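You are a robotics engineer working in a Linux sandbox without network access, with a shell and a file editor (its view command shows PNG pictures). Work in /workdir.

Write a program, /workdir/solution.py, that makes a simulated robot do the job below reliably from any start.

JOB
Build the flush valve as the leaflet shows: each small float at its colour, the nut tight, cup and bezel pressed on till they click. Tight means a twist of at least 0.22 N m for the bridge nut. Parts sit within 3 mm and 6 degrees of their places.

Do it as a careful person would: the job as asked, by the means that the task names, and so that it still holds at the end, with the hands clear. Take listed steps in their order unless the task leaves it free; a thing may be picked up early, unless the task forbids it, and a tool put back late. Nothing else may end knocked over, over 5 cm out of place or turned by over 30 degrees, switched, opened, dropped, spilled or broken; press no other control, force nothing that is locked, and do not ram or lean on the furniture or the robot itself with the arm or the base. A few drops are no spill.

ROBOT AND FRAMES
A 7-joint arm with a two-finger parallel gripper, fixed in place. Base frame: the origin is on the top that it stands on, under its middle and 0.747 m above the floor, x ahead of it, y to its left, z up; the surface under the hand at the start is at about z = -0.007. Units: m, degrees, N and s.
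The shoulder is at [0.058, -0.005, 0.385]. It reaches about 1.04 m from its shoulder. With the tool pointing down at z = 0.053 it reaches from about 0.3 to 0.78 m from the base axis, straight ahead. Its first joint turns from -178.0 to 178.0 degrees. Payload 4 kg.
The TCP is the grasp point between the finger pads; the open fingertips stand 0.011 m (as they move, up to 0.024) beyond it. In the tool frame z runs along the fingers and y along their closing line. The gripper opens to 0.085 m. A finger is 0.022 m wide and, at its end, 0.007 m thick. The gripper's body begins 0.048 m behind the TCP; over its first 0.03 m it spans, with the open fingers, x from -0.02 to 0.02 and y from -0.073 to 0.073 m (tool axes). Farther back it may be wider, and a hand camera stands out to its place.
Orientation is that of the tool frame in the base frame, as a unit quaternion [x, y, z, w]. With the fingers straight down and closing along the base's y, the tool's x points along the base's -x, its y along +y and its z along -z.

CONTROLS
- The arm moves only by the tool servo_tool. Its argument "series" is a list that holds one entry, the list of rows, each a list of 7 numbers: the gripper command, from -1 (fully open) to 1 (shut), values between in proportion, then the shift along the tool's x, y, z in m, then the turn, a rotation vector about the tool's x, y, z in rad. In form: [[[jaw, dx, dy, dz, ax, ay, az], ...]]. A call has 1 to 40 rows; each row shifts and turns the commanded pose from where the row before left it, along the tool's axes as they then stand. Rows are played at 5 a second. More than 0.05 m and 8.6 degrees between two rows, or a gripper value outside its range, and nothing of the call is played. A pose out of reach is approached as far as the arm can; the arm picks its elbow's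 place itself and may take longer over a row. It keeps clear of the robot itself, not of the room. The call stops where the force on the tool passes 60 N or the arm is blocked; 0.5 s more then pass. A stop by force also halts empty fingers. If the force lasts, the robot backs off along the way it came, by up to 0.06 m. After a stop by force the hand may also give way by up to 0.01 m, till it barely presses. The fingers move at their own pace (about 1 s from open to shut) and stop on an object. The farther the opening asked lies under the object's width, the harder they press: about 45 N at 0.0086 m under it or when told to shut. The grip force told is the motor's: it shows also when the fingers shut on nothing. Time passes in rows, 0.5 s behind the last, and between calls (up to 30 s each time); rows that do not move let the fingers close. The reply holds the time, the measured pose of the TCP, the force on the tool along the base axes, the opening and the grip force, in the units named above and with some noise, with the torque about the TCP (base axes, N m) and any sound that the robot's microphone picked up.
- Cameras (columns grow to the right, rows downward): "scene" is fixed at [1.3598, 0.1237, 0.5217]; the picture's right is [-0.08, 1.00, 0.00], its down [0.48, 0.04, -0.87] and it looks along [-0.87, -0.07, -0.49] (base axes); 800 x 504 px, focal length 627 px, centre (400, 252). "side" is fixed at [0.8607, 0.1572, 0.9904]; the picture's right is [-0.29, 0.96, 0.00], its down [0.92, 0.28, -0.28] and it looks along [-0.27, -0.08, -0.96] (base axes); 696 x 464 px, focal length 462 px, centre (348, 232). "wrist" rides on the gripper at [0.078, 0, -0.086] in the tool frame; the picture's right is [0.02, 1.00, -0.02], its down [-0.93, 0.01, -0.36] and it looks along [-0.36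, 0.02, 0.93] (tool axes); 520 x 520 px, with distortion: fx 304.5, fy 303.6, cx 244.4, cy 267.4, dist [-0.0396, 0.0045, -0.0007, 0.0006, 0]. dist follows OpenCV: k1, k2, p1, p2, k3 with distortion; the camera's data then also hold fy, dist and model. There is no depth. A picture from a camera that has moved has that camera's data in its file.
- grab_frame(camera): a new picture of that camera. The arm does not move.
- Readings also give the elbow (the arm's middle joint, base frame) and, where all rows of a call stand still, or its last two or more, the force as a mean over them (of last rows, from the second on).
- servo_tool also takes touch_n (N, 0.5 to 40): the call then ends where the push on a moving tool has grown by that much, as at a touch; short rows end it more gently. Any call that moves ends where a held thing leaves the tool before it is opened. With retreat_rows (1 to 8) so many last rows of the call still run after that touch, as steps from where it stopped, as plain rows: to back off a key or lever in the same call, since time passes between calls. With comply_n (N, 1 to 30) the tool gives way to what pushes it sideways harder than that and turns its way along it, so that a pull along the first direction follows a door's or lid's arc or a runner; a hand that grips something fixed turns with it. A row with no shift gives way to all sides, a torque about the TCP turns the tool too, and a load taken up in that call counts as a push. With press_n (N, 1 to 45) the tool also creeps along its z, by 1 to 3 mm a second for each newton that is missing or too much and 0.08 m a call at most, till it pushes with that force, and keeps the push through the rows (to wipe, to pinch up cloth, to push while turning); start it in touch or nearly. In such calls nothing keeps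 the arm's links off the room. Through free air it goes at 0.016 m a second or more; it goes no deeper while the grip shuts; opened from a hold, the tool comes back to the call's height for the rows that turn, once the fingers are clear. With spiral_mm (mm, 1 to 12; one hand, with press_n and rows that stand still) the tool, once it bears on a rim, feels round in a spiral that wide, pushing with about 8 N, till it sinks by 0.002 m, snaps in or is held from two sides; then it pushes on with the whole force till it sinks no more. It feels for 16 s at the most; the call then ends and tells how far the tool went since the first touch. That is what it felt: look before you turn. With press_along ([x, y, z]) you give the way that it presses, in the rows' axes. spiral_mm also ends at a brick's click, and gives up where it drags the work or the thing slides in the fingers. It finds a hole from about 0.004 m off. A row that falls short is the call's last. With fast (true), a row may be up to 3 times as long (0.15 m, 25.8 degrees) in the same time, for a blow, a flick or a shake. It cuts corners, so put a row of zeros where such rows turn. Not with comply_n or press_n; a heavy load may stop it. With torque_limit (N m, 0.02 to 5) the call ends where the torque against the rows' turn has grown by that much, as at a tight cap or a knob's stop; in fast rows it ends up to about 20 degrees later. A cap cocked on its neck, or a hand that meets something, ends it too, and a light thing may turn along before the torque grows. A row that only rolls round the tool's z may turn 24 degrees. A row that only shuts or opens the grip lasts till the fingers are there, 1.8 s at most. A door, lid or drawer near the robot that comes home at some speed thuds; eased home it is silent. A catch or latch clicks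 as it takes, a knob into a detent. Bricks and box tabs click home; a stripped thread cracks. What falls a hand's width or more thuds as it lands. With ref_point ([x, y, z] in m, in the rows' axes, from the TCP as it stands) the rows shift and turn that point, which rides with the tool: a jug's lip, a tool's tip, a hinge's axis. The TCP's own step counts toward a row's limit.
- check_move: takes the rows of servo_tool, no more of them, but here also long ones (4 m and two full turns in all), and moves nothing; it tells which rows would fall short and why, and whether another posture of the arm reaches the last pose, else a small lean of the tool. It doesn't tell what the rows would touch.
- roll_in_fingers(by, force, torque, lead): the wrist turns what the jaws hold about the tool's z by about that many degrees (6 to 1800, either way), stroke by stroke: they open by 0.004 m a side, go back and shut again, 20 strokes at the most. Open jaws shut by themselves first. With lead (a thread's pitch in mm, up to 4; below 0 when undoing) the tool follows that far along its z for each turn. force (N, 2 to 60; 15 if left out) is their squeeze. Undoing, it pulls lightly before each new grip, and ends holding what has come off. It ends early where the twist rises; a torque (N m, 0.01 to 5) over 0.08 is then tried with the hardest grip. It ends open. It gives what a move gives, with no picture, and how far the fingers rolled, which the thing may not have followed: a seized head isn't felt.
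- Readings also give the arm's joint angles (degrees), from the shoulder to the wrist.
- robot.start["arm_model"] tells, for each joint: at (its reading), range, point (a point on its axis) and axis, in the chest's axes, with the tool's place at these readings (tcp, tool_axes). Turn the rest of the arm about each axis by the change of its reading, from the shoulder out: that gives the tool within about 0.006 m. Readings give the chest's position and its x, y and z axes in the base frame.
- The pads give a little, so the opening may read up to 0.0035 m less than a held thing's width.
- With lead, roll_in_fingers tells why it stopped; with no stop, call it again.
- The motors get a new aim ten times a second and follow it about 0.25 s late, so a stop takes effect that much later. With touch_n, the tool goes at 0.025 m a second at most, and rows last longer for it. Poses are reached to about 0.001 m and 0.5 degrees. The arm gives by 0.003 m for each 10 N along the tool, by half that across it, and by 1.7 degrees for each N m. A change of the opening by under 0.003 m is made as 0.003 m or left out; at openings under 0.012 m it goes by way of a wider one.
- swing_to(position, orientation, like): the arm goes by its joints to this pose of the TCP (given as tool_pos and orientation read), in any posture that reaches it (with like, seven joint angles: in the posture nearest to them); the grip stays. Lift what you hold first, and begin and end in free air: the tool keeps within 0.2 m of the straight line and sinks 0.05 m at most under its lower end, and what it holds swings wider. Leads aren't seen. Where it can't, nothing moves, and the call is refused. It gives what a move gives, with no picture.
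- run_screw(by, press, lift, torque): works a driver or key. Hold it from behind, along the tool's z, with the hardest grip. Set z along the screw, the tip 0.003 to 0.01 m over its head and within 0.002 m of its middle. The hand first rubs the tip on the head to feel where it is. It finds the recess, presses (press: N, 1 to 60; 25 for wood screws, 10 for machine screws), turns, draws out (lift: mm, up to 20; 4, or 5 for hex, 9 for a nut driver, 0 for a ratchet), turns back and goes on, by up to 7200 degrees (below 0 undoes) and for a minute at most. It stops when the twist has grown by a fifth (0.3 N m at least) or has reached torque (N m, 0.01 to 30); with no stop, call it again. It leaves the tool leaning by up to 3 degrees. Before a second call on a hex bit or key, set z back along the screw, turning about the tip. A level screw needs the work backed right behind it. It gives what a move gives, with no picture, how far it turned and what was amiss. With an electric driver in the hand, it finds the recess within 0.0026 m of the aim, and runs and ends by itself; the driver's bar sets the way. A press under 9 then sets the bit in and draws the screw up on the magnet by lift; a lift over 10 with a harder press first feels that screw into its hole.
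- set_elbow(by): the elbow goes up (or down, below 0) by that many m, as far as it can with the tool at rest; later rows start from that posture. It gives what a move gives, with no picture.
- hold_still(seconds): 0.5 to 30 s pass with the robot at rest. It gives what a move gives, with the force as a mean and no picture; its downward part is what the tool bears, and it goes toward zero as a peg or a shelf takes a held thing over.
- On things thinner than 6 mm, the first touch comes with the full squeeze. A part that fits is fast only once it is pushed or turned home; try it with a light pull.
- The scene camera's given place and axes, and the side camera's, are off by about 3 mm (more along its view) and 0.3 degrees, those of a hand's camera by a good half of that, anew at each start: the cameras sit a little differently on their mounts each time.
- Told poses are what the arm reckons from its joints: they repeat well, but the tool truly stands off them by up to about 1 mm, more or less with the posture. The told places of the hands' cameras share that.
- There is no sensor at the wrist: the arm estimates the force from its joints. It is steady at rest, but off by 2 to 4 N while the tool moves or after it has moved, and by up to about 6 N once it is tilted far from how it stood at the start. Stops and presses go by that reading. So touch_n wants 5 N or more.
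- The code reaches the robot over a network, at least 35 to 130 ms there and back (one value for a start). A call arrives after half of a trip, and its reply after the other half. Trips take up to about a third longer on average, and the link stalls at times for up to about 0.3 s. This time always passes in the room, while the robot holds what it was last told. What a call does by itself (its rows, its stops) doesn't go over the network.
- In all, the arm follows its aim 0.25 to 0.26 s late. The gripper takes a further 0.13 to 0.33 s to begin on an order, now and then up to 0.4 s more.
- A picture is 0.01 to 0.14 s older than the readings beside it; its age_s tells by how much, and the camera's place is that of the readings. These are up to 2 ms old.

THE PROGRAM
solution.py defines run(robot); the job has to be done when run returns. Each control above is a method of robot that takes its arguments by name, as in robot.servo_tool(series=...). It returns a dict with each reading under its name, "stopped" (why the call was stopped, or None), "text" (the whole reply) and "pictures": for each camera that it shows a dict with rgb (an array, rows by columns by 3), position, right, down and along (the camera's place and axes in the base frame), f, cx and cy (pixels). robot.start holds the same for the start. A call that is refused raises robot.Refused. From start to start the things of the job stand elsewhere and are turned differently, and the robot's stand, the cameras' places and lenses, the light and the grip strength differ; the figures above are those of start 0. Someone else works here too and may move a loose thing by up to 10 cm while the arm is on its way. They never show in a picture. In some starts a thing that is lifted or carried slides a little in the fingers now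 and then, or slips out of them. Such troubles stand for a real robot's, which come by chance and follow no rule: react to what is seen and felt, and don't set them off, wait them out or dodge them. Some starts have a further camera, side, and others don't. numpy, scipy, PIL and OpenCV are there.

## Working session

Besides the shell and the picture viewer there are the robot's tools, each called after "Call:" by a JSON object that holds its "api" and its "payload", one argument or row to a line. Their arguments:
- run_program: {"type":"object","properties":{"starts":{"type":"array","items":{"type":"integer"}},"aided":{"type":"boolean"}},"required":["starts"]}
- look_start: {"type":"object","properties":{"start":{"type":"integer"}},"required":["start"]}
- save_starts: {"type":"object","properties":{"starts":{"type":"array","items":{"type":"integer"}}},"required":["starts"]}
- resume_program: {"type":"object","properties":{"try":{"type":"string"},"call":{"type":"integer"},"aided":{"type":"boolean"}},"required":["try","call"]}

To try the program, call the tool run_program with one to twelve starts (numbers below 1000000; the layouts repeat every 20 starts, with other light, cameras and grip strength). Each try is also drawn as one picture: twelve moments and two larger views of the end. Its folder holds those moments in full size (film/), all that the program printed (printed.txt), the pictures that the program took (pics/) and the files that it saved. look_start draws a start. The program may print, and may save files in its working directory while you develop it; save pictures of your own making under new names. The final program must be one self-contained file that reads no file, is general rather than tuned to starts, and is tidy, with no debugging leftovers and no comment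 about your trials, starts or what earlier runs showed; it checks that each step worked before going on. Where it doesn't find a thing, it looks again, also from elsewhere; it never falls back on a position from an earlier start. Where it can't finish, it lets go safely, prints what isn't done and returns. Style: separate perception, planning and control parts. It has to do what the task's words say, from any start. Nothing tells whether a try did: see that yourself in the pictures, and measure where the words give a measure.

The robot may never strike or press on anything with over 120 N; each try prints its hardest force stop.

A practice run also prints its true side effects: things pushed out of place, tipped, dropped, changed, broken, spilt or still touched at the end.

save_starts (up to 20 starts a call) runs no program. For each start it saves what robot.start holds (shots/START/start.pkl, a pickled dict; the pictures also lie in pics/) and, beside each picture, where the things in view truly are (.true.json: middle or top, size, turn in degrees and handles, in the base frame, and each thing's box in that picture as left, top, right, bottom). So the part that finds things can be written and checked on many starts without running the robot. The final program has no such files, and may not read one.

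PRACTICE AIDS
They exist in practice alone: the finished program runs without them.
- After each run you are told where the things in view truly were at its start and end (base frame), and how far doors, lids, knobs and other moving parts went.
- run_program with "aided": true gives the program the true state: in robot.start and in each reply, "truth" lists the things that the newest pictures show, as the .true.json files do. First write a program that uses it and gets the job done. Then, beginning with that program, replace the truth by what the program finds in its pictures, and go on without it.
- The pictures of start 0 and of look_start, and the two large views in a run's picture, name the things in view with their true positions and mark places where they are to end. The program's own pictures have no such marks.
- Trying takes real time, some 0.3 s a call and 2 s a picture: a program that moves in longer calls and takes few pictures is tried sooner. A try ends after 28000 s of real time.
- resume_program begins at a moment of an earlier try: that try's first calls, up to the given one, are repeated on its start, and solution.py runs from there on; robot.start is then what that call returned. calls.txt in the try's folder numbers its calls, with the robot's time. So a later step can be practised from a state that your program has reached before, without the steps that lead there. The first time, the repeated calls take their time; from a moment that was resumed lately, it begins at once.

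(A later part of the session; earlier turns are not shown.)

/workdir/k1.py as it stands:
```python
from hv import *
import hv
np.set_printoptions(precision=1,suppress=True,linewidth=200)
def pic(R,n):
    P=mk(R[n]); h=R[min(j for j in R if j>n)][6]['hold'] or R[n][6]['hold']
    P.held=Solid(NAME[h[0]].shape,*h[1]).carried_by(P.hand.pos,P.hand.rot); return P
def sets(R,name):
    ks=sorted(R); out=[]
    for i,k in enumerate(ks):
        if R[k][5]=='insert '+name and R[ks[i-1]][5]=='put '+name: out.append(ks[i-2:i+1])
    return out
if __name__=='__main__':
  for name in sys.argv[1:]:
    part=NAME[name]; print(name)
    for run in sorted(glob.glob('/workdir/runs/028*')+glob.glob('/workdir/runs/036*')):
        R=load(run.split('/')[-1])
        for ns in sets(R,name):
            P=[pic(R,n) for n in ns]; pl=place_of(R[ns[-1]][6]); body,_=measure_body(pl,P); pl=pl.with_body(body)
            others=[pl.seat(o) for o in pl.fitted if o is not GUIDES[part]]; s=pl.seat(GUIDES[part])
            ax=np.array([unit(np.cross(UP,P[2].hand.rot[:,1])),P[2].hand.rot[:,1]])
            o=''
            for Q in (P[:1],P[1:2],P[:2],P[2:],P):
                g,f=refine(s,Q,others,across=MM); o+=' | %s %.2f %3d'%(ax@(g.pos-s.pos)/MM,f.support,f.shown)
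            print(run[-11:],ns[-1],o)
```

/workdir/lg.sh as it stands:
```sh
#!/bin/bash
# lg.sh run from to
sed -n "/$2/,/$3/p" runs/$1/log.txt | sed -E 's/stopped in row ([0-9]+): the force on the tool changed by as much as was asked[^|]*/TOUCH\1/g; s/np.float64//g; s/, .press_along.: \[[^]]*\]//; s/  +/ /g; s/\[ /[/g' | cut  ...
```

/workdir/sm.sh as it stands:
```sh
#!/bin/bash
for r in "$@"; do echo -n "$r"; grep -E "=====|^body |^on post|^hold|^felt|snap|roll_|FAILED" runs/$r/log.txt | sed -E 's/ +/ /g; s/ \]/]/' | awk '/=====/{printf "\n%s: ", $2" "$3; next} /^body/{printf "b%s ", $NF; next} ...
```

```bash
cd /workdir && ./sm.sh 039_start67; ./lg.sh 039_start67 "===== button bezel" "ZZZ" 200 | grep -v "^ #.*servo p" | head -150
```

```text
039_start67b.84 b.88 
valve seal: h.36/.48 h.39/.48 h.28/.48 b.86 h.41/.48SLID b.84 b.84 [T 173.7] h.24/.48 b.83 [T 165.3] [T 119.] b.81 b.79 P.75(77.03] 14.2) b.72 P.47(77.38] 3.0) b.72 b.88 b.83 P.72(-.75] .1) 
valve piston: h.85/.86 h.67/.86 b.85 h.70/.86 b.84 b.80 [T 173.3] h.64/.86 b.81 [T 165.1] [T 44.1] b.80 b.79 P.65(-.42] .1) 
main float: h.83/.94 h.93/.94 b.83 h.90/.94 b.82 b.83 [T 173.6] h.79/.94 b.83 [T 164.8] [F 70.5] b.83 b.80 P.88(-.38] .1) 
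short float: h.92/.93 h.85/.93 b.86 h.93/.93 b.84 b.85 [T 145.5] h.96/.93 b.85 [T 136.7] [T 31.7] b.84 b.86 P.84(-.03] .1) 
long float: h.98/.90 h.96/.90 b.78 h.91/.90 b.81 b.78 [T 145.6] h.81/.90 b.82 [T 137.1] [T 74.4] b.79 b.79 P.76(.14] .0) 
full flush: h.95/.91 h.94/.91 b.83 h.94/.91 b.83 b.80 [T 145.9] h.96/.91 b.82 [T 137.7] [T 51.] b.82 b.84 P.79(-.88] .0) 
half flush: h.80/.84SLID h.73/.84SLID b.78 h.69/.84 b.86 b.83 [T 144.9] h.77/.84 b.83 [T 136.5] [T 99.8] b.79 b.74 P.90(-1.11] .0) 
valve bridge: FAIL h.99/1.00 h1.00/1.00 b.68 h1.00/1.00 b.75 b.71 [T 173.4] h1.00/1.00 b.69 [T 165.] [T 120.3] b.79 b.79 P.93(-1.39] .1) 
bridge nut: h.97/.96 h.86/.96 b.63 h.83/.96 b.79 b.68 [T 173.2] h.77/.96 b.76 [T 164.9] [T 136.2] b.81 b.76 P.81(3.93] .1) b.80 ROLL ROLL ROLL ROLL b.64 b.67 P.75(-1.29] .1) 
button cup: h.77/.75 h.74/.75 b.80 h.80/.75 b.86 b.77 [T 172.9] h.77/.75 b.75 [T 164.7] [T 157.1] b.76 b.82 P.87(-.44] .1) b.89 SNAP press_n=25 b.86 b.83 P.84(-1.16] .1) 
ring button: h.75/.75SLID h.80/.75 b.53 h.69/.75 FAIL h.81/.75 b.56 h.77/.75 b.78 b.76 [T 191.6] h.81/.75 b.75 [T 183.3] [T 174.2] b.78 b.79 P.77(-1.76] .1) 
centre button: h.64/.63 h.67/.63 b.72 h.69/.63 b.76 b.71 [T 203.7] h.58/.63 b.73 [T 195.8] [T 182.3] b.83 b.77 P1.00(-1.04] .1) 
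button bezel: b.77 h.73/.89 h.77/.89SLID b.67 h.68/.89 b.88 b.75 [T 191.] h.69/.89 b.76 [F 185.8] h.82/.89SLID b.75 [F 186.7] h.83/.89 b.77 [F 186.8] h.82/.89 b.77 [F 186.2] h.84/.89 b.76 [F 187.] h.82/.89 b.77 [T 186.8] [F 186.7] h.82/.89 b.76 [F 187.1] h.78/.89 b.76 [F 186.9] h.81/.89 b.75 [F 186.7] h.81/.89 b.76 [T 187.] [F 187.] h.86/.89 b.77 [F 186.9] h.83/.89 b.78 [F 186.9] h.86/.89 b.78 [F 186.9] h.81/.89 b.76 [T 186.9] [F 186.9] [T 4.] FAIL b.72 h.77/.86SLID h.80/.86SLID b.82 h.80/.86 b.89 b.81 [T 190.8] h.69/.86 b.80 [T 185.7] [F 185.5] h.79/.86 b.78 [F 185.8] h.78/.86 b.81 [T 185.8] [F 185.5] h.78/.86SLID b.79 [F 185.9] h.80/.86 b.80 [T 186.2] [F 186.2] h.76/.86 b.80 [F 186.5] h.73/.86 b.80 [F 186.2] h.74/.86 b.81 [T 186.3] [F 186.2] h.82/.86 b.82 [F 186.3] h.77/.86 b.82 [T 186.6] [F 183.2] h.92/.86SLID b.78 [F 184.3] h.69/.86 b.80 [F 186.4] h.79/.86 b.79 [T 183.1] [T 176.1] b.80 b.76 P.72(-1.07] .1) b.78 SNAP press_n=15 b.90 b.82 P.74(-2.17] .1) 
===== button bezel cpu 117
travel n=106 cost 0.7 tilt 20 gap 0 q [63. 32. 53. 115. 122. -55. -65.]
 #454 picture study_buttons button bezel t=938
body 1 [-0.39 0.26 0.01] [-0.15 0. 0. 0. ] sup 0.77
fitted centre button 1 [0.14 -1.27 0. ] TRUE d[0.8 -0.8 -0.2] tilt 0
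fitted button cup 1 [0.33 -0.02 -0. ] TRUE d[0.8 0.2 -0.7] tilt 0
travel n=98 cost 4.4 tilt 30 gap 6 q [70. 69. 46. 70. 100. -41. -119.]
 #457 picture pick button bezel t=945
parts seen 1 known 1 missing [] []
 #459 picture pick button bezel t=947
parts seen 1 known 1 missing [] []
 #461 servo touch_n=9 p [538.1 596. 23.3] e [0.6 0.4 0.3] F [0.3 2.1 1.4] Mz 0.02 w 66.3/0 
 #463 picture close_on button bezel t=952
 #465 picture pick button bezel t=954
hold True sup 0.73/0.89 TRUE d[-0.1 0.3 0.1] tilt 0
travel n=20 cost 4.2 tilt 30 gap 0 q [54. 30. 49. 125. 112. -57. -44.]
 #468 picture put button bezel t=961
hold True sup 0.77/0.89 SLID [0.43 0. 0.45] -0.2 TRUE d[0.3 -0.1 -0.5] tilt 0
body 1 [-0.83 0.52 -0.01] [-0.2 0. 0. 0. ] sup 0.67
 #470 picture put button bezel t=964
hold True sup 0.68/0.89 TRUE d[0.7 -0.6 -0.6] tilt 0
body 1 [0.22 0.48 -0.02] [-0.48 0. 0.01 -0. ] sup 0.88
body 2 [-0.05 0.14 -0.07] [-0.25 0. 0. -0. ] sup 0.75
fitted centre button 2 [0.66 0.07 -0. ] TRUE d[1.1 0.3 -0.2] tilt 0
 #472 servo touch_n=7 p [409.8 311.3 200.7] e [-0.1 0.2 -0.2] F [0.8 0. 1.3] Mz -0.03 w 53.8/46 
felt True part at [0.4 -0.5 191. ]
 #473 picture insert button bezel t=969
hold True sup 0.69/0.89 TRUE d[0.2 -0.2 -0.6] tilt 0
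body 3 [0.13 0.01 -0.08] [-0.1 0. 0. -0. ] sup 0.76
fitted centre button 3 [0.54 -0.08 -0. ] TRUE d[1. 0.3 -0.1] tilt 0
 #475 servo touch_n=6 p [409.6 311.3 195.8] e [0. 0. 0.] F [-0.1 0. 2.3] Mz 0.05 w 53.8/46 stopped in row 7: TOUCH; the commanded pose now lies on the row's line, as far along as th 
felt False part at [0.2 -0.1 185.8]
 #477 picture insert button bezel t=976
hold True sup 0.82/0.89 SLID [-0.08 0. 0.83] -0.0 TRUE d[0.4 -0.1 -1.8] tilt 0
body 3 [-0.13 -0.05 -0.09] [0.11 0. -0. -0. ] sup 0.75
fitted centre button 3 [0.63 0.03 -0. ] TRUE d[1.1 0.3 -0.1] tilt 0
 #479 servo touch_n=6 p [409.9 311.1 195.8] e [0. 0. 0.] F [1.2 0.5 1.5] Mz 0.0 w 53.8/46 stopped in row 6: TOUCH; the commanded pose now lies on the row's line, as far along as th 
felt False part at [0.2 -0.7 186.7]
 #481 picture insert button bezel t=982
hold True sup 0.83/0.89 TRUE d[0.4 -0. -2. ] tilt 0
body 3 [0. -0.01 -0.09] [-0.01 0. -0. -0. ] sup 0.77
fitted centre button 3 [0.64 0.03 -0. ] TRUE d[1.1 0.3 -0.1] tilt 0
 #487 servo touch_n=6 p [411.1 311.3 195.9] e [0. 0. 0.] F [1.5 -0.6 2.3] Mz 0.1 w 53.8/46 stopped in row 7: TOUCH; the commanded pose now lies on the row's line, as far along as th 
felt False part at [1. -1.6 186.8]
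 #489 picture insert button bezel t=996
hold True sup 0.82/0.89 TRUE d[-0. -0.1 -2. ] tilt 0
body 3 [0.08 0.12 -0.07] [-0.07 -0. 0.01 -0. ] sup 0.77
fitted centre button 3 [0.52 0.02 -0. ] TRUE d[-0. 0.2 -0.2] tilt 0
 #491 servo touch_n=6 p [409. 311.5 195.3] e [0. 0. 0.] F [2.1 1.2 0. ] Mz 0.15 w 53.8/46 stopped in row 7: TOUCH; the commanded pose now lies on the row's line, as far along as th 
felt False part at [0.1 0.5 186.2]
 #493 picture insert button bezel t=1002
hold True sup 0.84/0.89 TRUE d[0.8 -0.4 -1.3] tilt 0
body 3 [-0.01 0. -0.07] [0.02 -0. 0. -0. ] sup 0.76
fitted centre button 3 [0.58 0.04 -0. ] TRUE d[0. 1.2 -0.2] tilt 0
 #496 servo touch_n=6 p [410.8 311.8 196. ] e [0. 0. 0.] F [-0.4 1.3 2.8] Mz -0.07 w 53.8/46 stopped in row 6: TOUCH; the commanded pose now lies on the row's line, as far along as th 
felt False part at [1.3 -1. 187. ]
 #498 picture insert button bezel t=1009
hold True sup 0.82/0.89 TRUE d[0.4 0.4 -2. ] tilt 0
body 3 [-0.02 -0.05 -0.09] [-0.01 0. 0. -0. ] sup 0.77
fitted centre button 3 [0.6 0.09 -0. ] TRUE d[0. 1.2 -0.1] tilt 0
 #502 servo touch_n=6 p [410.1 310.4 195.8] e [0. 0. 0.] F [-0.3 0.3 5.6] Mz -0.11 w 53.8/46 
felt True part at [-0.3 -1. 186.8]
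 #503 servo touch_n=7 p [410. 310.2 195.7] e [0. 0. 0.] F [0.2 0.1 2.3] Mz -0.14 w 53.8/46 stopped in row 3: TOUCH; the commanded pose now lies on the row's line, as far along as th 
felt False part at [-0.4 -1. 186.7]
 #505 picture insert button bezel t=1020
hold True sup 0.82/0.89 TRUE d[0.1 0. -1.7] tilt 0
body 3 [0.01 -0.02 -0.09] [-0.01 0. 0. -0. ] sup 0.76
fitted centre button 3 [0.59 0.09 -0. ] TRUE d[0. 1.3 -0.1] tilt 0
 #509 servo touch_n=6 p [409.5 312.1 196.1] e [0. 0. 0.] F [-0.3 -0.2 2. ] Mz -0.02 w 53.8/46 stopped in row 7: TOUCH; the commanded pose now lies on the row's line, as far along as th 
felt False part at [1. 0.3 187.1]
 #511 picture insert button bezel t=1030
hold True sup 0.78/0.89 TRUE d[0.6 -0.1 -1.7] tilt 0
body 3 [0.05 0.03 -0.08] [-0.03 0. 0.01 -0. ] sup 0.76
fitted centre button 3 [0.55 0.07 -0. ] TRUE d[-0. 1.2 -0.2] tilt 0
 #513 servo touch_n=6 p [410.6 310.5 195.9] e [0. 0. 0.] F [2.1 0.5 3.1] Mz 0.2 w 53.8/46 stopped in row 6: TOUCH; the commanded pose now lies on the row's line, as far along as th 
felt False part at [-0. -1.5 186.9]
 #515 picture insert button bezel t=1035
hold True sup 0.81/0.89 TRUE d[0.8 -0.2 -2. ] tilt 0
body 3 [-0.08 0.01 -0.08] [0.05 0. 0. -0. ] sup 0.75
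fitted centre button 3 [0.62 0.07 -0. ] TRUE d[0. 1.2 -0.1] tilt 0
 #518 servo touch_n=6 p [411.3 311.3 195.8] e [0. 0. 0.] F [0.9 1.3 4.3] Mz 0.04 w 53.8/46 stopped in row 6: TOUCH; the commanded pose now lies on the row's line, as far along as th 
felt False part at [1.1 -1.9 186.7]
 #520 picture insert button bezel t=1043
hold True sup 0.81/0.89 TRUE d[0.9 -0.2 -1.6] tilt 0
body 3 [0.05 0.04 -0.08] [-0.04 -0. 0.01 -0. ] sup 0.76
fitted centre button 3 [0.56 0.01 -0. ] TRUE d[-0. 1.2 -0.2] tilt 0
 #526 servo touch_n=6 p [408.6 312. 196. ] e [0. 0. 0.] F [0.2 0. 4.2] Mz -0.15 w 53.8/46 
felt True part at [0.5 1. 187. ]
 #527 servo touch_n=7 p [408.5 311.9 196. ] e [0. 0. 0.] F [-0.4 0.2 1.7] Mz -0.22 w 53.8/46 stopped in row 3: TOUCH; the commanded pose now lies on the row's line, as far along as th 
felt False part at [0.4 1.1 187. ]
 #529 picture insert button bezel t=1057
hold True sup 0.86/0.89 TRUE d[0.6 -0.4 -1.7] tilt 1
body 3 [0.03 0.02 -0.07] [-0. -0. 0. -0.] sup 0.77
fitted centre button 3 [0.54 0. -0. ] TRUE d[-0. 1.2 -0.2] tilt 0
 #532 servo touch_n=6 p [411. 312.5 195.9] e [0. 0. 0.] F [0.9 0. 2.5] Mz 0.15 w 53.8/46 stopped in row 7: TOUCH; the commanded pose now lies on the row's line, as far along as th 
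felt False part at [2. -0.7 186.9]
 #534 picture insert button bezel t=1065
hold True sup 0.83/0.89 TRUE d[0.4 -0.6 -2. ] tilt 0
body 3 [-0.03 -0.15 -0.09] [0.01 0.01 0. -0. ] sup 0.78
fitted centre button 3 [0.58 0.15 -0. ] TRUE d[-0. 1.3 -0.1] tilt 0
 #537 servo touch_n=6 p [409.2 309.5 195.9] e [0. 0. 0.] F [-1.3 -1.3 2.8] Mz -0.15 w 53.8/46 stopped in row 7: TOUCH; the commanded pose now lies on the row's line, as far along as th 
felt False part at [-1.4 -0.4 186.9]
 #539 picture insert button bezel t=1073
hold True sup 0.86/0.89 TRUE d[0.6 0.1 -1.7] tilt 0
body 3 [-0.01 0.03 -0.08] [0.02 0. 0. -0. ] sup 0.78
fitted centre button 3 [0.59 0.13 -0. ] TRUE d[0. 1.3 -0.1] tilt 0
 #541 servo touch_n=6 p [409.3 312.8 195.9] e [0. 0. 0.] F [0.8 -0.9 1.8] Mz 0.1 w 53.8/46 stopped in row 7: TOUCH; the commanded pose now lies on the row's line, as far along as th 
felt False part at [1.6 0.8 186.9]
 #543 picture insert button bezel t=1078
hold True sup 0.81/0.89 TRUE d[0.6 0.2 -1.6] tilt 0
body 3 [-0.04 -0.03 -0.09] [0.01 0. -0. -0. ] sup 0.76
fitted centre button 3 [0.62 0.15 -0. ] TRUE d[0. 2.3 -0.1] tilt 0
 #545 servo touch_n=6 p [410.9 310.2 195.9] e [0. 0. 0.] F [-0.9 1.6 7.5] Mz 0.09 w 53.8/46 
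felt True part at [0.1 -1.9 186.9]
 #546 servo touch_n=7 p [410.8 310.1 195.9] e [0. 0. 0.] F [1.2 0.5 2.6] Mz 0.11 w 53.8/46 stopped in row 3: TOUCH; the commanded pose now lies on the row's line, as far along as th 
felt False part at [-0.1 -1.8 186.9]
travel n=50 cost 0.5 tilt 30 gap 0 q [72. 58. 34. 92. 90. -28. -100.]
 #551 servo touch_n=7 p [455.9 547.2 23.4] e [0. 0. 0.] F [-0.2 -1.4 6. ] Mz 0.08 w 53.4/45 
felt True part at [245.4 69.4 4. ]
FAILED it would not go on
travel n=66 cost 1.0 tilt 20 gap 0 q [78. 51. 43. 87. 120. -47. -116.]
 #556 picture search button bezel t=1104
travel n=67 cost 1.0 tilt 30 gap 0 q [46. 61. 27. 61. 122. -72. -67.]
 #558 picture search button bezel t=1107
parts seen 1 known 1 missing [] []
travel n=106 cost 1.0 tilt 20 gap 0 q [63. 25. 46. 122. 124. -42. -83.]
 #560 picture study_buttons button bezel t=1140
body 1 [-0.3 -0.37 0.02] [0.73 -0. 0. 0. ] sup 0.72
fitted centre button 1 [-0.76 0.63 -0. ] TRUE d[-0.1 1.1 -0.2] tilt 0
fitted button cup 1 [-0.04 -0.12 -0. ] TRUE d[0.9 0.1 -0.7] tilt 0
travel n=240 cost 4.1 tilt 30 gap 6 q [71. 58. 32. 92. 92. -26. -100.]
 #563 picture pick button bezel t=1148
parts seen 1 known 1 missing [] []
 #565 picture pick button bezel t=1149
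parts seen 1 known 1 missing [] []
 #567 servo touch_n=9 p [454.9 545.7 22.9] e [-0.3 -0.4 -0.1] F [0.2 -1.5 2.1] Mz 0.04 w 66.3/0 
 #569 picture close_on button bezel t=1154
 #571 picture pick button bezel t=1156
hold True sup 0.77/0.86 SLID [-1.16 -0. 0.16] 0.1 TRUE d[0.6 0.7 -0.2] tilt 0
travel n=20 cost 4.3 tilt 30 gap 0 q [45. 26. 36. 126. 114. -50. -48.]
 #574 picture put button bezel t=1164
hold True sup 0.80/0.86 SLID [0.66 -0. 0.43] -0.2 TRUE d[0.2 -0.1 -0.3] tilt 0
body 1 [-0.21 -0.07 -0.02] [0.29 0. 0. 0. ] sup 0.82
 #576 picture put button bezel t=1166
hold True sup 0.80/0.86 TRUE d[0.8 0.3 -0.6] tilt 0
body 1 [0.89 -0.7 0. ] [1.22 -0. 0. 0. ] sup 0.89
body 2 [0.02 0.09 -0.07] [-0.01 0. 0.01 -0.01] sup 0.81
fitted centre button 2 [0.32 0.09 -0. ] TRUE d[0.6 0.2 -0.2] tilt 0
 #578 servo touch_n=7 p [409.1 310.7 200.1] e [-0.5 -0.4 -0.4] F [0.1 0.2 1.4] Mz -0.1 w 53.0/44 
felt True part at [-0.5 -0. 190.8]
```

```bash
cd /workdir && cat src/11_kit.py; sed -n 30,80p dbg.py; cat xbez.py
```

```text
@dataclass(eq=False)
class Part:
    """A part of the kit. Its sizes are millimetres at the kit's nominal size.

    post: what it goes onto, the tube or the rod at a colour mark. entry and seat: the height of its underside
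    over the body's where it first meets the valve, and where it ends. width and grip_height: how wide it is
    where the pads take it, and how far down on it they reach. best_tilt: the hand's tilt that suits it best.
    run: how far over its seat it rests until it is screwed or pressed home.
    """
    name: str
    shape: Shape
    colour: tuple
    post: str
    entry: float
    seat: float
    width: float
    grip_height: float
    best_tilt: float = 30 * DEG
    fastening: str = "loose"
    run: float = 0.0
    is_soft: bool = False

    @property
    def is_round(self):
        return not len(self.shape.boxes)

    @property
    def fits_either_way_up(self):
        return len(self.shape.tubes) < 2


def turned(*tubes, **further):
    return Shape(tubes=[(0, 0, *tube) for tube in tubes], **further)


ROD_OFFSET, ROD_TOP, SHOULDER_TOP, NECK_TOP, CUP_TOP, RING_TOP = 50, 140, 122, 168, 186, 199
NUT_PITCH, TIGHT_TORQUE = 1.5, 0.22
BODY = Shape(
    tubes=[(0, 0, 0, 30.9, 16, 31.7), (0, 0, 0, 12.9, 31.7, SHOULDER_TOP, 0.01), (0, 0, 0, 10, SHOULDER_TOP, 165, 0.01),
           (-ROD_OFFSET, 0, 0, 2.9, 33, 135, 0.01), (ROD_OFFSET, 0, 0, 2.9, 33, 135, 0.01)],
    boxes=[(-78, 78, -58.2, 58.2, 0.8, 16, 5), (-61.4, 61.4, -11.5, 11.5, 16, 33, 2.5)],
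    circles=[(0, 0, NECK_TOP, 8.7), (-ROD_OFFSET, 0, 139.8, 1.9), (ROD_OFFSET, 0, 139.8, 1.9)])
PLATE, PLATE_COLOUR = Shape(boxes=[(-78, 78, -58, 58, 0, 12)]), (88, 118, 148)
BRIDGE = Shape(boxes=[(-62, 62, -19, 19, 0, 9)], circles=[(0, 0, 9, 10.7), (-50, 0, 9, 3.7), (50, 0, 9, 3.7)])
PARTS = [
    Part("valve seal", turned((13.9, 27.8, 0, 3.4), (13.9, 17.6, 3.4, 12.5)), colour=(150, 66, 54),
         post="tube", entry=NECK_TOP, seat=32, width=36, grip_height=4.6, best_tilt=38 * DEG, is_soft=True),
    Part("valve piston", turned((13.7, 27, 0, 4.7), (13.7, 21.8, 4.7, 25.6)), colour=(140, 153, 156),
         post="tube", entry=NECK_TOP, seat=45, width=44, grip_height=8),
    Part("main float", turned((13.7, 25.8, 0, 39.4)), colour=(68, 120, 190),
         post="tube", entry=NECK_TOP, seat=71, width=52, grip_height=16),
    Part("short float stop", turned((3.5, 8, 0, 19.2)), colour=(210, 210, 192),
         post="orange", entry=ROD_TOP, seat=32, width=16, grip_height=5),
    Part("long float stop", turned((3.5, 8, 0, 45.6)), colour=(210, 210, 192),
         post="green", entry=ROD_TOP, seat=32, width=16, grip_height=20),
    Part("full flush float", turned((3.5, 14.9, 0, 27.4)), colour=(212, 133, 60),
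         post="orange", entry=ROD_TOP, seat=52, width=30, grip_height=8),
    Part("half flush float", turned((3.5, 14.9, 0, 27.4)), colour=(84, 153, 98),
         post="green", entry=ROD_TOP, seat=78, width=30, grip_height=8),
    Part("valve bridge", BRIDGE, colour=(230, 236, 237),
         post="tube", entry=NECK_TOP, seat=SHOULDER_TOP, width=38, grip_height=2.5, best_tilt=0),
    Part("bridge nut", turned((10.5, 20, 0, 13.2)), colour=(228, 211, 83),
         post="tube", entry=NECK_TOP, seat=131, width=40, grip_height=3, best_tilt=0, fastening="screwed", run=5),
    Part("button cup", turned((0, 21.2, 0, 15.3), (21.15, 24.05, 15.3, 29)), colour=(192, 197, 193),
         post="tube", entry=NECK_TOP, seat=156.5, width=48, grip_height=13, fastening="pressed", run=2),
    Part("ring button", turned((9.55, 20.1, 0, 25)), colour=(88, 93, 86),
         post="tube", entry=CUP_TOP, seat=172, width=40.4, grip_height=15),
    Part("centre button", turned((0, 8.7, 0, 34)), colour=(65, 153, 154),
         post="tube", entry=RING_TOP, seat=171.5, width=17.5, grip_height=21),
    Part("button bezel", turned((24.5, 28, 0, 13), (21.3, 27.8, 13, 14.9)), colour=(215, 195, 100),
         post="tube", entry=CUP_TOP, seat=176, width=57, grip_height=3, fastening="pressed", run=2),
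]
CUP, RING_BUTTON, CENTRE_BUTTON, BEZEL = PARTS[-4:]
# The parts that are aimed by the topmost fitted part, since that hides much of the body.
GUIDES = {RING_BUTTON: CUP, CENTRE_BUTTON: RING_BUTTON, BEZEL: CENTRE_BUTTON}
LEAFLET = Shape(boxes=[(-210, 210, 0, 297, -1, 0), (-190, 190, 0, 210, -140, 0)])
LEAFLET_SLOPE = 62 * DEG
ROBOT_STAND = Shape(boxes=[(-130, 130, -130, 210, 0, 100)],
                    tubes=[(60, 0, 0, 50, 100, 430), (-30, 160, 0, 32, 100, 900)])
TRAY_FLOOR, TRAY_RIM, TRAY_HALF_SIZES = 4 * MM, 12 * MM, ((0.09, 0.122), (0.122, 0.16))


def tray_rim(half_width, half_length):
    """The four walls of a tray."""
    x, y, top = half_width / MM, half_length / MM, TRAY_RIM / MM
    return Shape(boxes=[(-x, x, -y, 5 - y, 0, top), (-x, x, y - 5, y, 0, top),
                        (-x, 5 - x, -y, y, 0, top), (x - 5, x, -y, y, 0, top)])
                hold=P.hold and (P.hold.part.name, so(P.hold.solid), so(P.hold.looks), P.hold.support), joints=P.arm.joints, arm=(P.arm.pos, P.arm.rot), told=mean_pose(P.mount.told))
def wrapf(owner, name, after):
    f = owner[name] if isinstance(owner, dict) else getattr(owner, name)
    def g(*a, **k):
        pre = a[0].solid if name == 'follow' else None
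        r = f(*a, **k); after(r, *a, **({'pre': pre} if pre else {})); return r
    owner.__setitem__(name, g) if isinstance(owner, dict) else setattr(owner, name, g)
def terr(name, s):
    t = TRUTH.get(name); return '' if not t else 'TRUE d%s tilt %s' % (((np.array(t['centre']) - s.middle) / MM).round(1), t['tilt'])
G = globals(); _mb = measure_body
wrapf(Pilot, '__init__', lambda r, s, robot: (_pl.__setitem__(0, s), pickle.dump(robot.start, open('start.pkl', 'wb'))))
wrapf(Pilot, 'travel', lambda r, s, R: D('travel n=%d cost %.1f tilt %.0f gap %.0f q' % (len(R), r.cost, np.degrees(np.arcsin(r.rot[2, 0])), r.gap / MM), np.degrees(s.arm.joints).round()))
wrapf(Pilot, 'change_posture', lambda r, *a: print('SWING', _n[0]))
wrapf(Fitter, 'push_down', lambda r, *a: print('PUSH', _n[0]))
wrapf(Fitter, 'drag_clear', lambda r, *a: print('DRAG', _n[0]))
wrapf(Scout, 'survey', lambda r, s: (D('survey scale %.3f z %.1f' % (s.place.scale, s.place.table_z / MM), s.place.posts), (len(s.place.loose), len(s.place.trays), len(s.place.fixtures)) != (13, 2, 2) and print('SURVEY', len(s.place.loose), len(s.place.trays), len(s.place.fixtures))))
wrapf(G, 'measure_body', lambda r, pl, P: D('body', len(P), (r[1].values[:3] / MM), (r[1].values[3:] / DEG), 'sup %.2f' % r[1].support))
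wrapf(G, 'find_on_post', lambda r, part, P, pl: D('on post', part.name, (r[0].pos - pl.seat(part).pos) / MM, 'lean %.1f sup %.2f' % (r[0].lean / DEG, r[1].support), terr(part.name, pl.seat(part))))
wrapf(G, 'update_parts', lambda r, pl, *a: D('parts seen', len(r), 'known', len(pl.loose), 'missing', [p.name for p in a[2] if p not in pl.loose], [(p.name, terr(p.name, s)) for p, s in r.items() if p.name in TRUTH and np.linalg.norm(TRUTH[p.name]['centre'] - s.middle) > 0.004]))
wrapf(Hold, 'follow', lambda r, h, P, pre: D('hold', r, 'sup %.2f/%.2f' % (h.fit(h.looks, P, 0.1)[1], h.support), '' if pre is h.solid else 'SLID %s %.1f' % ((h.solid.middle - pre.middle) @ pre.rot / MM, turn_vector(h.solid.rot @ pre.rot.T)[1] / DEG), terr(h.part.name, h.solid.carried_by(P.hand.pos, P.hand.rot))))
wrapf(Pilot, 'feel', lambda r, s, *a: s.hold and D('felt', r, 'part at', (s.place.body.to_local(s.held().pos) / MM).round(1)))
wrapf(G, 'measure_fitted', lambda r, part, P, pl: D('fitted', part.name, len(P), r / MM, terr(part.name, pl.seat(part))))
def _lr(P, s, *a):
    v = share_in_view(s.place.body, [P], s.place.valve()[1:])
    if v > 0.1: D('bodyinview %.2f' % v, 'sup %.2f shown %.0f' % (lambda f: (f.support, f.shown))(_mb(s.place, [P])[1]))
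wrapf(Scout, 'look_round', _lr)
_fit = Fitter.fit
def fit(self, part): _tag[0] = part.name; D('=====', part.name, 'cpu %.0f' % time.process_time()); _fit(self, part)
Fitter.fit = fit
_init = StepFailed.__init__
StepFailed.__init__ = lambda s, m: (D('FAILED', m), _init(s, m + ' #%d' % _n[0]))[0]
_put = Fitter.put; _done = []
def put(self, part):
    pilot = self.pilot
    while len(_done) < 6:
        _done.append(1); want = len(_done) * 60 * DEG
        reaches = [r for r in plan_placings(self.space, part, pilot.hold.solid) if abs(wrap(heading_of(r.rot) - want)) < 25 * DEG]
        if not reaches or not self.space.route(self.arm, reaches, hand_balls(self.arm.opening, pilot.hold.solid)): continue
        reach, pictures = pilot.travel(reaches), []
        for spot in reach.path[:2]:
            pilot.move(spot); pictures.append(self.scout.expect_body(pilot.look())); pilot.hold.trim(pictures[-1])
        n = _c[0]; ok = self.insert(part, pictures, reach.grasp.carried_by(reach.path[-1], reach.rot).pos[2] + 2 * MM)
        print('heading %.0f' % (want / DEG), ok, 'probes', _c[0] - n, _n[0]); pilot.rise_to(reach.path[0][2], 0.008)
        if not ok: self.set_down(); raise StepFailed('no')
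    _put(self, part)
Fitter.put = put; _c = [0]
wrapf(Pilot, 'settle', lambda *a: _c.__setitem__(0, _c[0] + 1))
```

```bash
cd /workdir && ./lg.sh 039_start67 "#578" "ZZZ" 130 | grep -v "^ #.*servo p\|^body\|picture" | head -80; cat pv.py
```

```text
 #578 servo touch_n=7 p [409.1 310.7 200.1] e [-0.5 -0.4 -0.4] F [0.1 0.2 1.4] Mz -0.1 w 53.0/44 
felt True part at [-0.5 -0. 190.8]
hold True sup 0.69/0.86 TRUE d[-0. -0.4 -0.4] tilt 0
fitted centre button 3 [0.29 0.01 -0. ] TRUE d[0.5 0.2 -0.1] tilt 0
 #582 servo touch_n=6 p [409.8 311.5 195.2] e [0. 0. 0.] F [0.7 -0.6 6. ] Mz -0.16 w 53.0/44 
felt True part at [0.6 -0.1 185.7]
 #583 servo touch_n=7 p [410. 311.3 195. ] e [0. 0. 0.] F [0.9 0. 2.7] Mz -0.13 w 53.0/44 stopped in row 3: TOUCH; the commanded p
felt False part at [0.6 -0.3 185.5]
hold True sup 0.79/0.86 TRUE d[0.7 -0.2 -0.3] tilt 1
fitted centre button 3 [0.42 0.05 -0. ] TRUE d[0.6 0.3 -0.1] tilt 0
 #588 servo touch_n=6 p [410. 310.7 195.3] e [0. 0. 0.] F [-0.1 0.7 2.3] Mz -0.01 w 53.0/44 stopped in row 7: TOUCH; the commanded
felt False part at [0.1 -0.8 185.8]
hold True sup 0.78/0.86 TRUE d[0. -0.5 -0.7] tilt 1
fitted centre button 3 [0.42 0.06 -0. ] TRUE d[0.5 0.2 -0.1] tilt 0
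 #593 servo touch_n=6 p [410.3 311.2 195.3] e [0. 0. 0.] F [-0.8 1. 5.8] Mz -0.1 w 53.0/44 
felt True part at [0.7 -0.6 185.8]
 #594 servo touch_n=7 p [410.4 311.4 195. ] e [0. 0. 0.] F [0.8 -2.2 2.7] Mz -0.04 w 53.0/44 stopped in row 3: TOUCH; the commande
felt False part at [0.9 -0.7 185.5]
hold True sup 0.78/0.86 SLID [0.03 0. 1. ] -0.0 TRUE d[0.8 -0.2 -1.6] tilt 1
fitted centre button 3 [0.3 0.07 -0. ] TRUE d[0.5 0.3 -0.1] tilt 0
 #598 servo touch_n=6 p [409.1 310.5 194.4] e [0. 0. 0.] F [2.2 0.7 4.5] Mz 0.11 w 53.0/44 stopped in row 7: TOUCH; the commanded 
felt False part at [-0.4 0.2 185.9]
hold True sup 0.80/0.86 TRUE d[0.1 -0.1 -1.8] tilt 2
fitted centre button 3 [0.32 0.07 -0. ] TRUE d[0.5 0.2 -0.2] tilt 0
 #605 servo touch_n=6 p [410.4 312.1 194.6] e [0. 0. 0.] F [0.5 0.1 5.4] Mz -0.03 w 53.0/44 
felt True part at [1.8 -0.2 186.2]
 #606 servo touch_n=7 p [410.4 312.2 194.6] e [0. 0. 0.] F [0.2 0. 0.8] Mz 0.02 w 53.0/44 stopped in row 3: TOUCH; the commanded p
felt False part at [2. -0.1 186.2]
hold True sup 0.76/0.86 TRUE d[0.7 0.1 -1.5] tilt 2
fitted centre button 3 [0.35 0.03 -0. ] TRUE d[0.5 0.2 -0.2] tilt 0
 #611 servo touch_n=6 p [409. 310.1 195. ] e [0. 0. 0.] F [-0.2 -2.2 3.4] Mz -0.01 w 53.0/44 stopped in row 7: TOUCH; the commande
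felt False part at [-1.1 -0.3 186.5]
hold True sup 0.73/0.86 TRUE d[-0.1 -0.2 -1.5] tilt 2
fitted centre button 3 [0.39 0.09 -0. ] TRUE d[0.5 0.3 -0.1] tilt 0
 #617 servo touch_n=6 p [409.1 312.3 194.7] e [0. 0. 0.] F [-1. -0.5 1.4] Mz -0.18 w 53.0/43 stopped in row 7: TOUCH; the commande
felt False part at [1.2 0.6 186.2]
hold True sup 0.74/0.86 TRUE d[0.6 -0.6 -1.6] tilt 1
fitted centre button 3 [0.26 0.13 -0. ] TRUE d[0.5 0.3 -0.1] tilt 0
 #625 servo touch_n=6 p [409.9 310.2 194.8] e [0. 0. 0.] F [-0.6 0.3 5. ] Mz -0.08 w 52.6/43 
felt True part at [-0.3 -1.1 186.3]
 #626 servo touch_n=7 p [409.7 310.1 194.7] e [0. 0. 0.] F [-0.3 -2.4 -0.5] Mz -0.07 w 52.6/43 stopped in row 3: TOUCH; the comman
felt False part at [-0.6 -0.9 186.2]
hold True sup 0.82/0.86 TRUE d[-0.1 -0.5 -1.3] tilt 1
fitted centre button 3 [0.31 0.12 -0. ] TRUE d[0.5 0.3 -0.1] tilt 0
 #631 servo touch_n=6 p [411. 311.2 194.8] e [0. 0. 0.] F [1.3 -1.7 2.1] Mz 0.08 w 52.6/43 stopped in row 6: TOUCH; the commanded 
felt False part at [1.1 -1.7 186.3]
hold True sup 0.77/0.86 TRUE d[0.7 -0.4 -1.3] tilt 1
fitted centre button 3 [0.36 0.1 -0. ] TRUE d[0.5 0.2 -0.2] tilt 0
 #639 servo touch_n=6 p [408.3 311.8 195.1] e [0. 0. 0.] F [-2.6 2. 7.5] Mz -0.2 w 52.6/43 
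felt True part at [0.4 1. 186.6]
 #640 servo touch_n=7 p [408.3 312.5 191.9] e [0. 0. 0.] F [-1.9 -0.2 1.9] Mz -0.09 w 52.3/41 stopped in row 4: TOUCH; the command
felt False part at [1.2 1.4 183.2]
hold True sup 0.92/0.86 SLID [-0.97 0.01 2.31] -0.2 TRUE d[0.4 -0.3 -2.4] tilt 4
fitted centre button 3 [0.17 -0. -0. ] TRUE d[0.4 0.3 -0.1] tilt 0
 #648 servo touch_n=6 p [410.4 313. 190.6] e [0. 0. 0.] F [-2.9 0. 3.1] Mz -0.21 w 52.3/41 stopped in row 6: TOUCH; the commanded 
felt False part at [1.5 -0.2 184.3]
hold True sup 0.69/0.86 TRUE d[0.4 -0.4 -1.8] tilt 9
fitted centre button 3 [0.31 0.15 -0. ] TRUE d[2.5 -0.7 -0.1] tilt 0
 #656 servo touch_n=6 p [407.7 310.9 192.6] e [0. 0. 0.] F [-1.6 -0.2 0.3] Mz -0.14 w 52.3/40 stopped in row 6: TOUCH; the command
felt False part at [-1.7 1.2 186.4]
hold True sup 0.79/0.86 TRUE d[0.8 -0.2 -1.3] tilt 0
fitted centre button 3 [0.33 0.12 -0. ] TRUE d[1.5 -0.7 -0.1] tilt 0
 #663 servo touch_n=6 p [408.7 313.5 189.5] e [0.2 0. -0.1] F [-0.6 -0.1 -0.5] Mz -0.13 w 52.3/40 
felt True part at [1.2 1.2 183.1]
 #664 servo touch_n=7 p [409.1 313.1 182.9] e [0.6 -0.4 1.2] F [1. -1.6 3. ] Mz -0.01 w 52.3/40 
felt True part at [1. 0.6 176.1]
on post button bezel [-0.19 0.19 -1.07] lean 0.1 sup 0.72 TRUE d[0.9 0.2 -1.5] tilt 0
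travel n=21 cost 1.2 tilt 0 gap 0 q [74. 40. 52. 98. 145. -60. -131.]
 #675 servo touch_n=7 p [409.3 315.7 195.2] e [0. 0. 0.] F [-1.2 -0.7 5.7] Mz -0.08 w 42.9/0 
on post button bezel [0.29 0.12 -2.17] lean 0.1 sup 0.74 TRUE d[0.7 0.2 -2.5] tilt 0
import sys,pickle,glob,cv2,numpy as np,mont
def pics(run):
    out={}
    with open(glob.glob(f'/workdir/runs/{run}')[0]+'/pics.pkl','rb') as f:
        while True:
            try: r=pickle.load(f); out[r[0]]=r
            except EOFError: return out
if __name__=='__main__':
    # pv.py run cols scale n|tag ...
    P=pics(sys.argv[1]); ims=[]
    for a in sys.argv[4:]:
        for n in ([int(a)] if a.isdigit() else [k for k in P if a in P[k][5]]):
            i=np.ascontiguousarray(P[n][2]['rgb']).copy(); cv2.putText(i,f'{n} {P[n][5]}',(4,16),0,0.6,(255,255,0),2); ims.append(i)
    mont.montage(ims,'v/a.png',int(sys.argv[2]),float(sys.argv[3]))
```

```bash
cd /workdir && python3 pv.py 039_start67 3 1.0 454 470 473 477 560 579; grep -n "survey" runs/039_start*/log.txt; ./lg.sh 039_start67 "#394" "#403" 160
```

```text
runs/039_start66/log.txt:37:survey scale 1.016 z -10.2 {'tube': 0, 'orange': np.float32(-50.0), 'green': np.float32(50.0)}
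runs/039_start67/log.txt:37:survey scale 0.943 z -5.6 {'tube': 0, 'orange': np.float32(-50.0), 'green': np.float32(50.0)}
runs/039_start68/log.txt:34:survey scale 1.012 z -9.3 {'tube': 0, 'orange': np.float32(-50.0), 'green': np.float32(50.0)}
runs/039_start69/log.txt:34:survey scale 1.002 z -6.4 {'tube': 0, 'orange': np.float32(50.0), 'green': np.float32(-50.0)}
runs/039_start70/log.txt:40:survey scale 1.031 z 0.5 {'tube': 0, 'orange': np.float32(-50.0), 'green': np.float32(50.0)}
runs/039_start79/log.txt:37:survey scale 0.936 z -7.5 {'tube': 0, 'orange': np.float32(50.0), 'green': np.float32(-50.0)}
 #394 servo p [369.1 261.2 230.5] e [0. 0. 0.] F [-0.1 -1. 1.1] Mz -0.12 w 37.4/46 
travel n=40 cost 3.5 tilt 30 gap 0 q [50. 28. 42. 127. 110. -52. -45.]
 #395 servo p [371. 258.4 230.3] e [-0.2 -0.6 -0.6] F [-0.3 -0.3 0.4] Mz -0.11 w 37.4/46 
 #396 picture put ring button t=850
hold True sup 0.80/0.75 TRUE d[-0.2 0. 1.4] tilt 0
body 1 [-1.02 0.18 0. ] [-0.47 -0. 0. 0. ] sup 0.53
 #397 servo p [405.1 266.4 308.2] e [-0.3 -1. -0.1] F [-0.7 -0.7 1.1] Mz -0.14 w 37.4/46 
travel n=106 cost 1.0 tilt 20 gap 0 q [64. 22. 52. 110. 135. -58. -80.]
 #398 picture follow_body ring button t=853
hold True sup 0.69/0.75 TRUE d[-0.2 0.4 0.9] tilt 10
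FAILED the valve is no longer where it was
 #399 servo p [370.1 259.4 230. ] e [-0.6 -0.3 -0.9] F [0.8 0.4 2.4] Mz 0.2 w 37.4/45 
travel n=40 cost 3.3 tilt 30 gap 0 q [49. 28. 41. 127. 111. -52. -45.]
 #400 servo p [370.1 259.5 230.2] e [-0.6 -0.2 -0.7] F [0.9 0.4 2.3] Mz 0.22 w 37.4/46 
 #401 picture put ring button t=857
hold True sup 0.81/0.75 TRUE d[0.8 0. 1.4] tilt 0
body 1 [-0.81 -0.44 -0.01] [-0.44 -0. 0. -0. ] sup 0.56
 #402 servo p [450.1 261.5 230.9] e [-0.5 -1.2 -0. ] F [-1.1 -1. 0.5] Mz -0.14 w 37.4/46 
 #403 picture put ring button t=859
```

View /workdir/v/a.png

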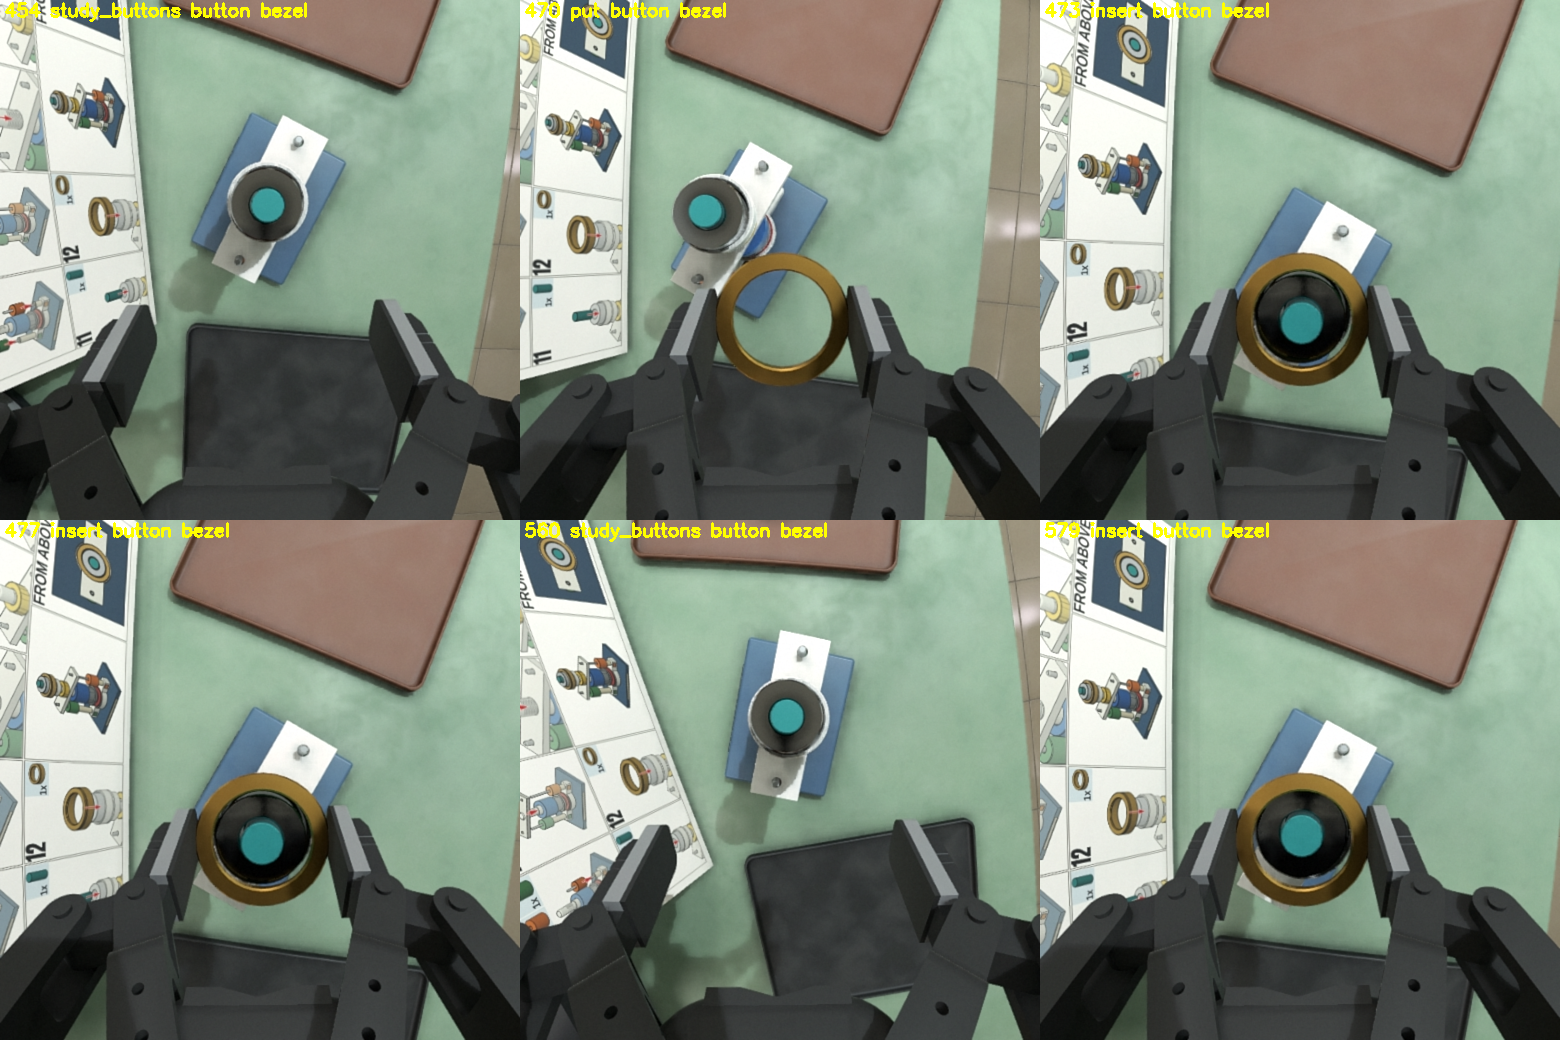

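```bash
cd /workdir && grep -n "def measure_fitted" -B2 -A22 src/26_find.py; cat k7.py; cat src/14_place.py; cat py.sh
```

```text
252-
253-
254:def measure_fitted(part, pictures, place):
255-    """The level shift from a fitted part's seat to where the pictures show it; zero if they don't."""
256-    seat, others = place.seat(part), [place.seat(other) for other in place.fitted if other is not part]
257-    solid = best_shift(seat, pictures, grid(3 * MM, 0.3 * MM), others)
258-    solid, fit = refine(solid, pictures, others, MM, MM, reaches=(2, 1.5, 1.5))
259-    return (solid.pos - seat.pos) * FLAT * (fit.support > STILL_THERE)
260-
261-
262-def is_seated(solid, seat, run):
263-    return -4 * MM < solid.pos[2] - seat.pos[2] < (3 + run) * MM and solid.lean < 5 * DEG
from k1 import *
ims=[]
for run in sorted(glob.glob('/workdir/runs/03[456]*')):
    R=load(run.split('/')[-1]); part=PARTS[0]
    for n in [k for k in R if R[k][5]=='close_on valve seal']:
        P=mk(R[n]); pl=place_of(R[n][6]); s=pl.loose[part]; c=P.hand.rot[:,1]
        s2,f=refine(find_in_grip(part,s,P),[P],across=0.1*MM,height=0.0); T=np.array(R[n][4][part.name]['centre'])
        ax=np.array([unit(np.cross(UP,c)),c,UP])
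        print(run[-11:],n,ax@(T-s.middle)/MM,ax@(s2.middle-s.middle)/MM,'lean %.0f'%(s.lean/DEG),'sup %.2f doubt %.2f'%(f.support,colour_doubt(s2,part.colour,[P])),R[n][4][part.name]['tilt'])
        if run[-2:] in ('52','53','57','61','62'): ims.append(overlay(P,[s2],r=90,out=380))
mont.montage(ims,'v/a.png',4,1)


@dataclass
class Obstacle:
    solid: Solid
    margin: float


class Workplace:
    """What is known of the things on the table."""

    def __init__(self):
        self.table_z, self.scale = -7 * MM, 1.0
        self.body, self.posts = None, {"tube": 0}
        self.loose, self.last_seen, self.fitted, self.off_centre = {}, {}, [], {}
        self.trays, self.fixtures = [], [Obstacle(Solid(ROBOT_STAND, np.zeros(3)), 0.02)]

    def measure_by(self, body):
        """Takes the kit's size and the table's height from the valve's body."""
        self.body, self.scale, self.table_z = body, body.scale, body.pos[2]

    def move_body(self, body):
        self.body = replace(body, pos=body.pos * FLAT + self.table_z * UP)

    def with_body(self, body):
        place = copy.copy(self)
        place.body = body
        return place

    def ground(self, point):
        """The height of what lies under a point: a tray's floor or the table."""
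        in_tray = any((np.abs(tray.to_local(point)) < tray.shape.boxes.max((0, 2)))[:2].all() for tray in self.trays)
        return self.table_z + TRAY_FLOOR * in_tray

    def seat(self, part, height=None):
        """The part on its post, at its seat or at another height."""
        spot = np.array([self.posts[part.post], 0, part.seat if height is None else height]) * MM
        return Solid(part.shape, self.body.to_base(spot + self.off_centre.get(part, 0)), self.body.rot, self.scale)

    def is_on_valve(self, solid):
        return self.body.distance(solid.middle[None])[0] < 0.02 and solid.middle[2] > self.table_z + 0.03

    def valve(self):
        return ([self.body] if self.body else []) + [self.seat(part) for part in self.fitted]

    def valve_top(self):
        return max(solid.top[2] for solid in self.valve())

    def valve_range(self):
        """The room in which the valve stands even if someone has pushed it aside."""
        if self.body is None:
            return []
        top = self.valve_top() - self.body.pos[2]
        return [Obstacle(Solid(turned((0, 170, 0, ROD_TOP * self.scale), (0, 130, 0, top / MM)), self.body.pos), 0.0)]

    def obstacles(self, without=None, valve_margin=8 * MM):
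        return (self.fixtures + [Obstacle(tray, 0.5 * MM) for tray in self.trays]
                + [Obstacle(solid, valve_margin) for solid in self.valve()]
                + [Obstacle(solid, 3 * MM) for part, solid in self.loose.items() if part is not without])
#!/bin/bash
cd /workdir; PYTHONPATH=/workdir:$PYTHONPATH python3 "$@"
```

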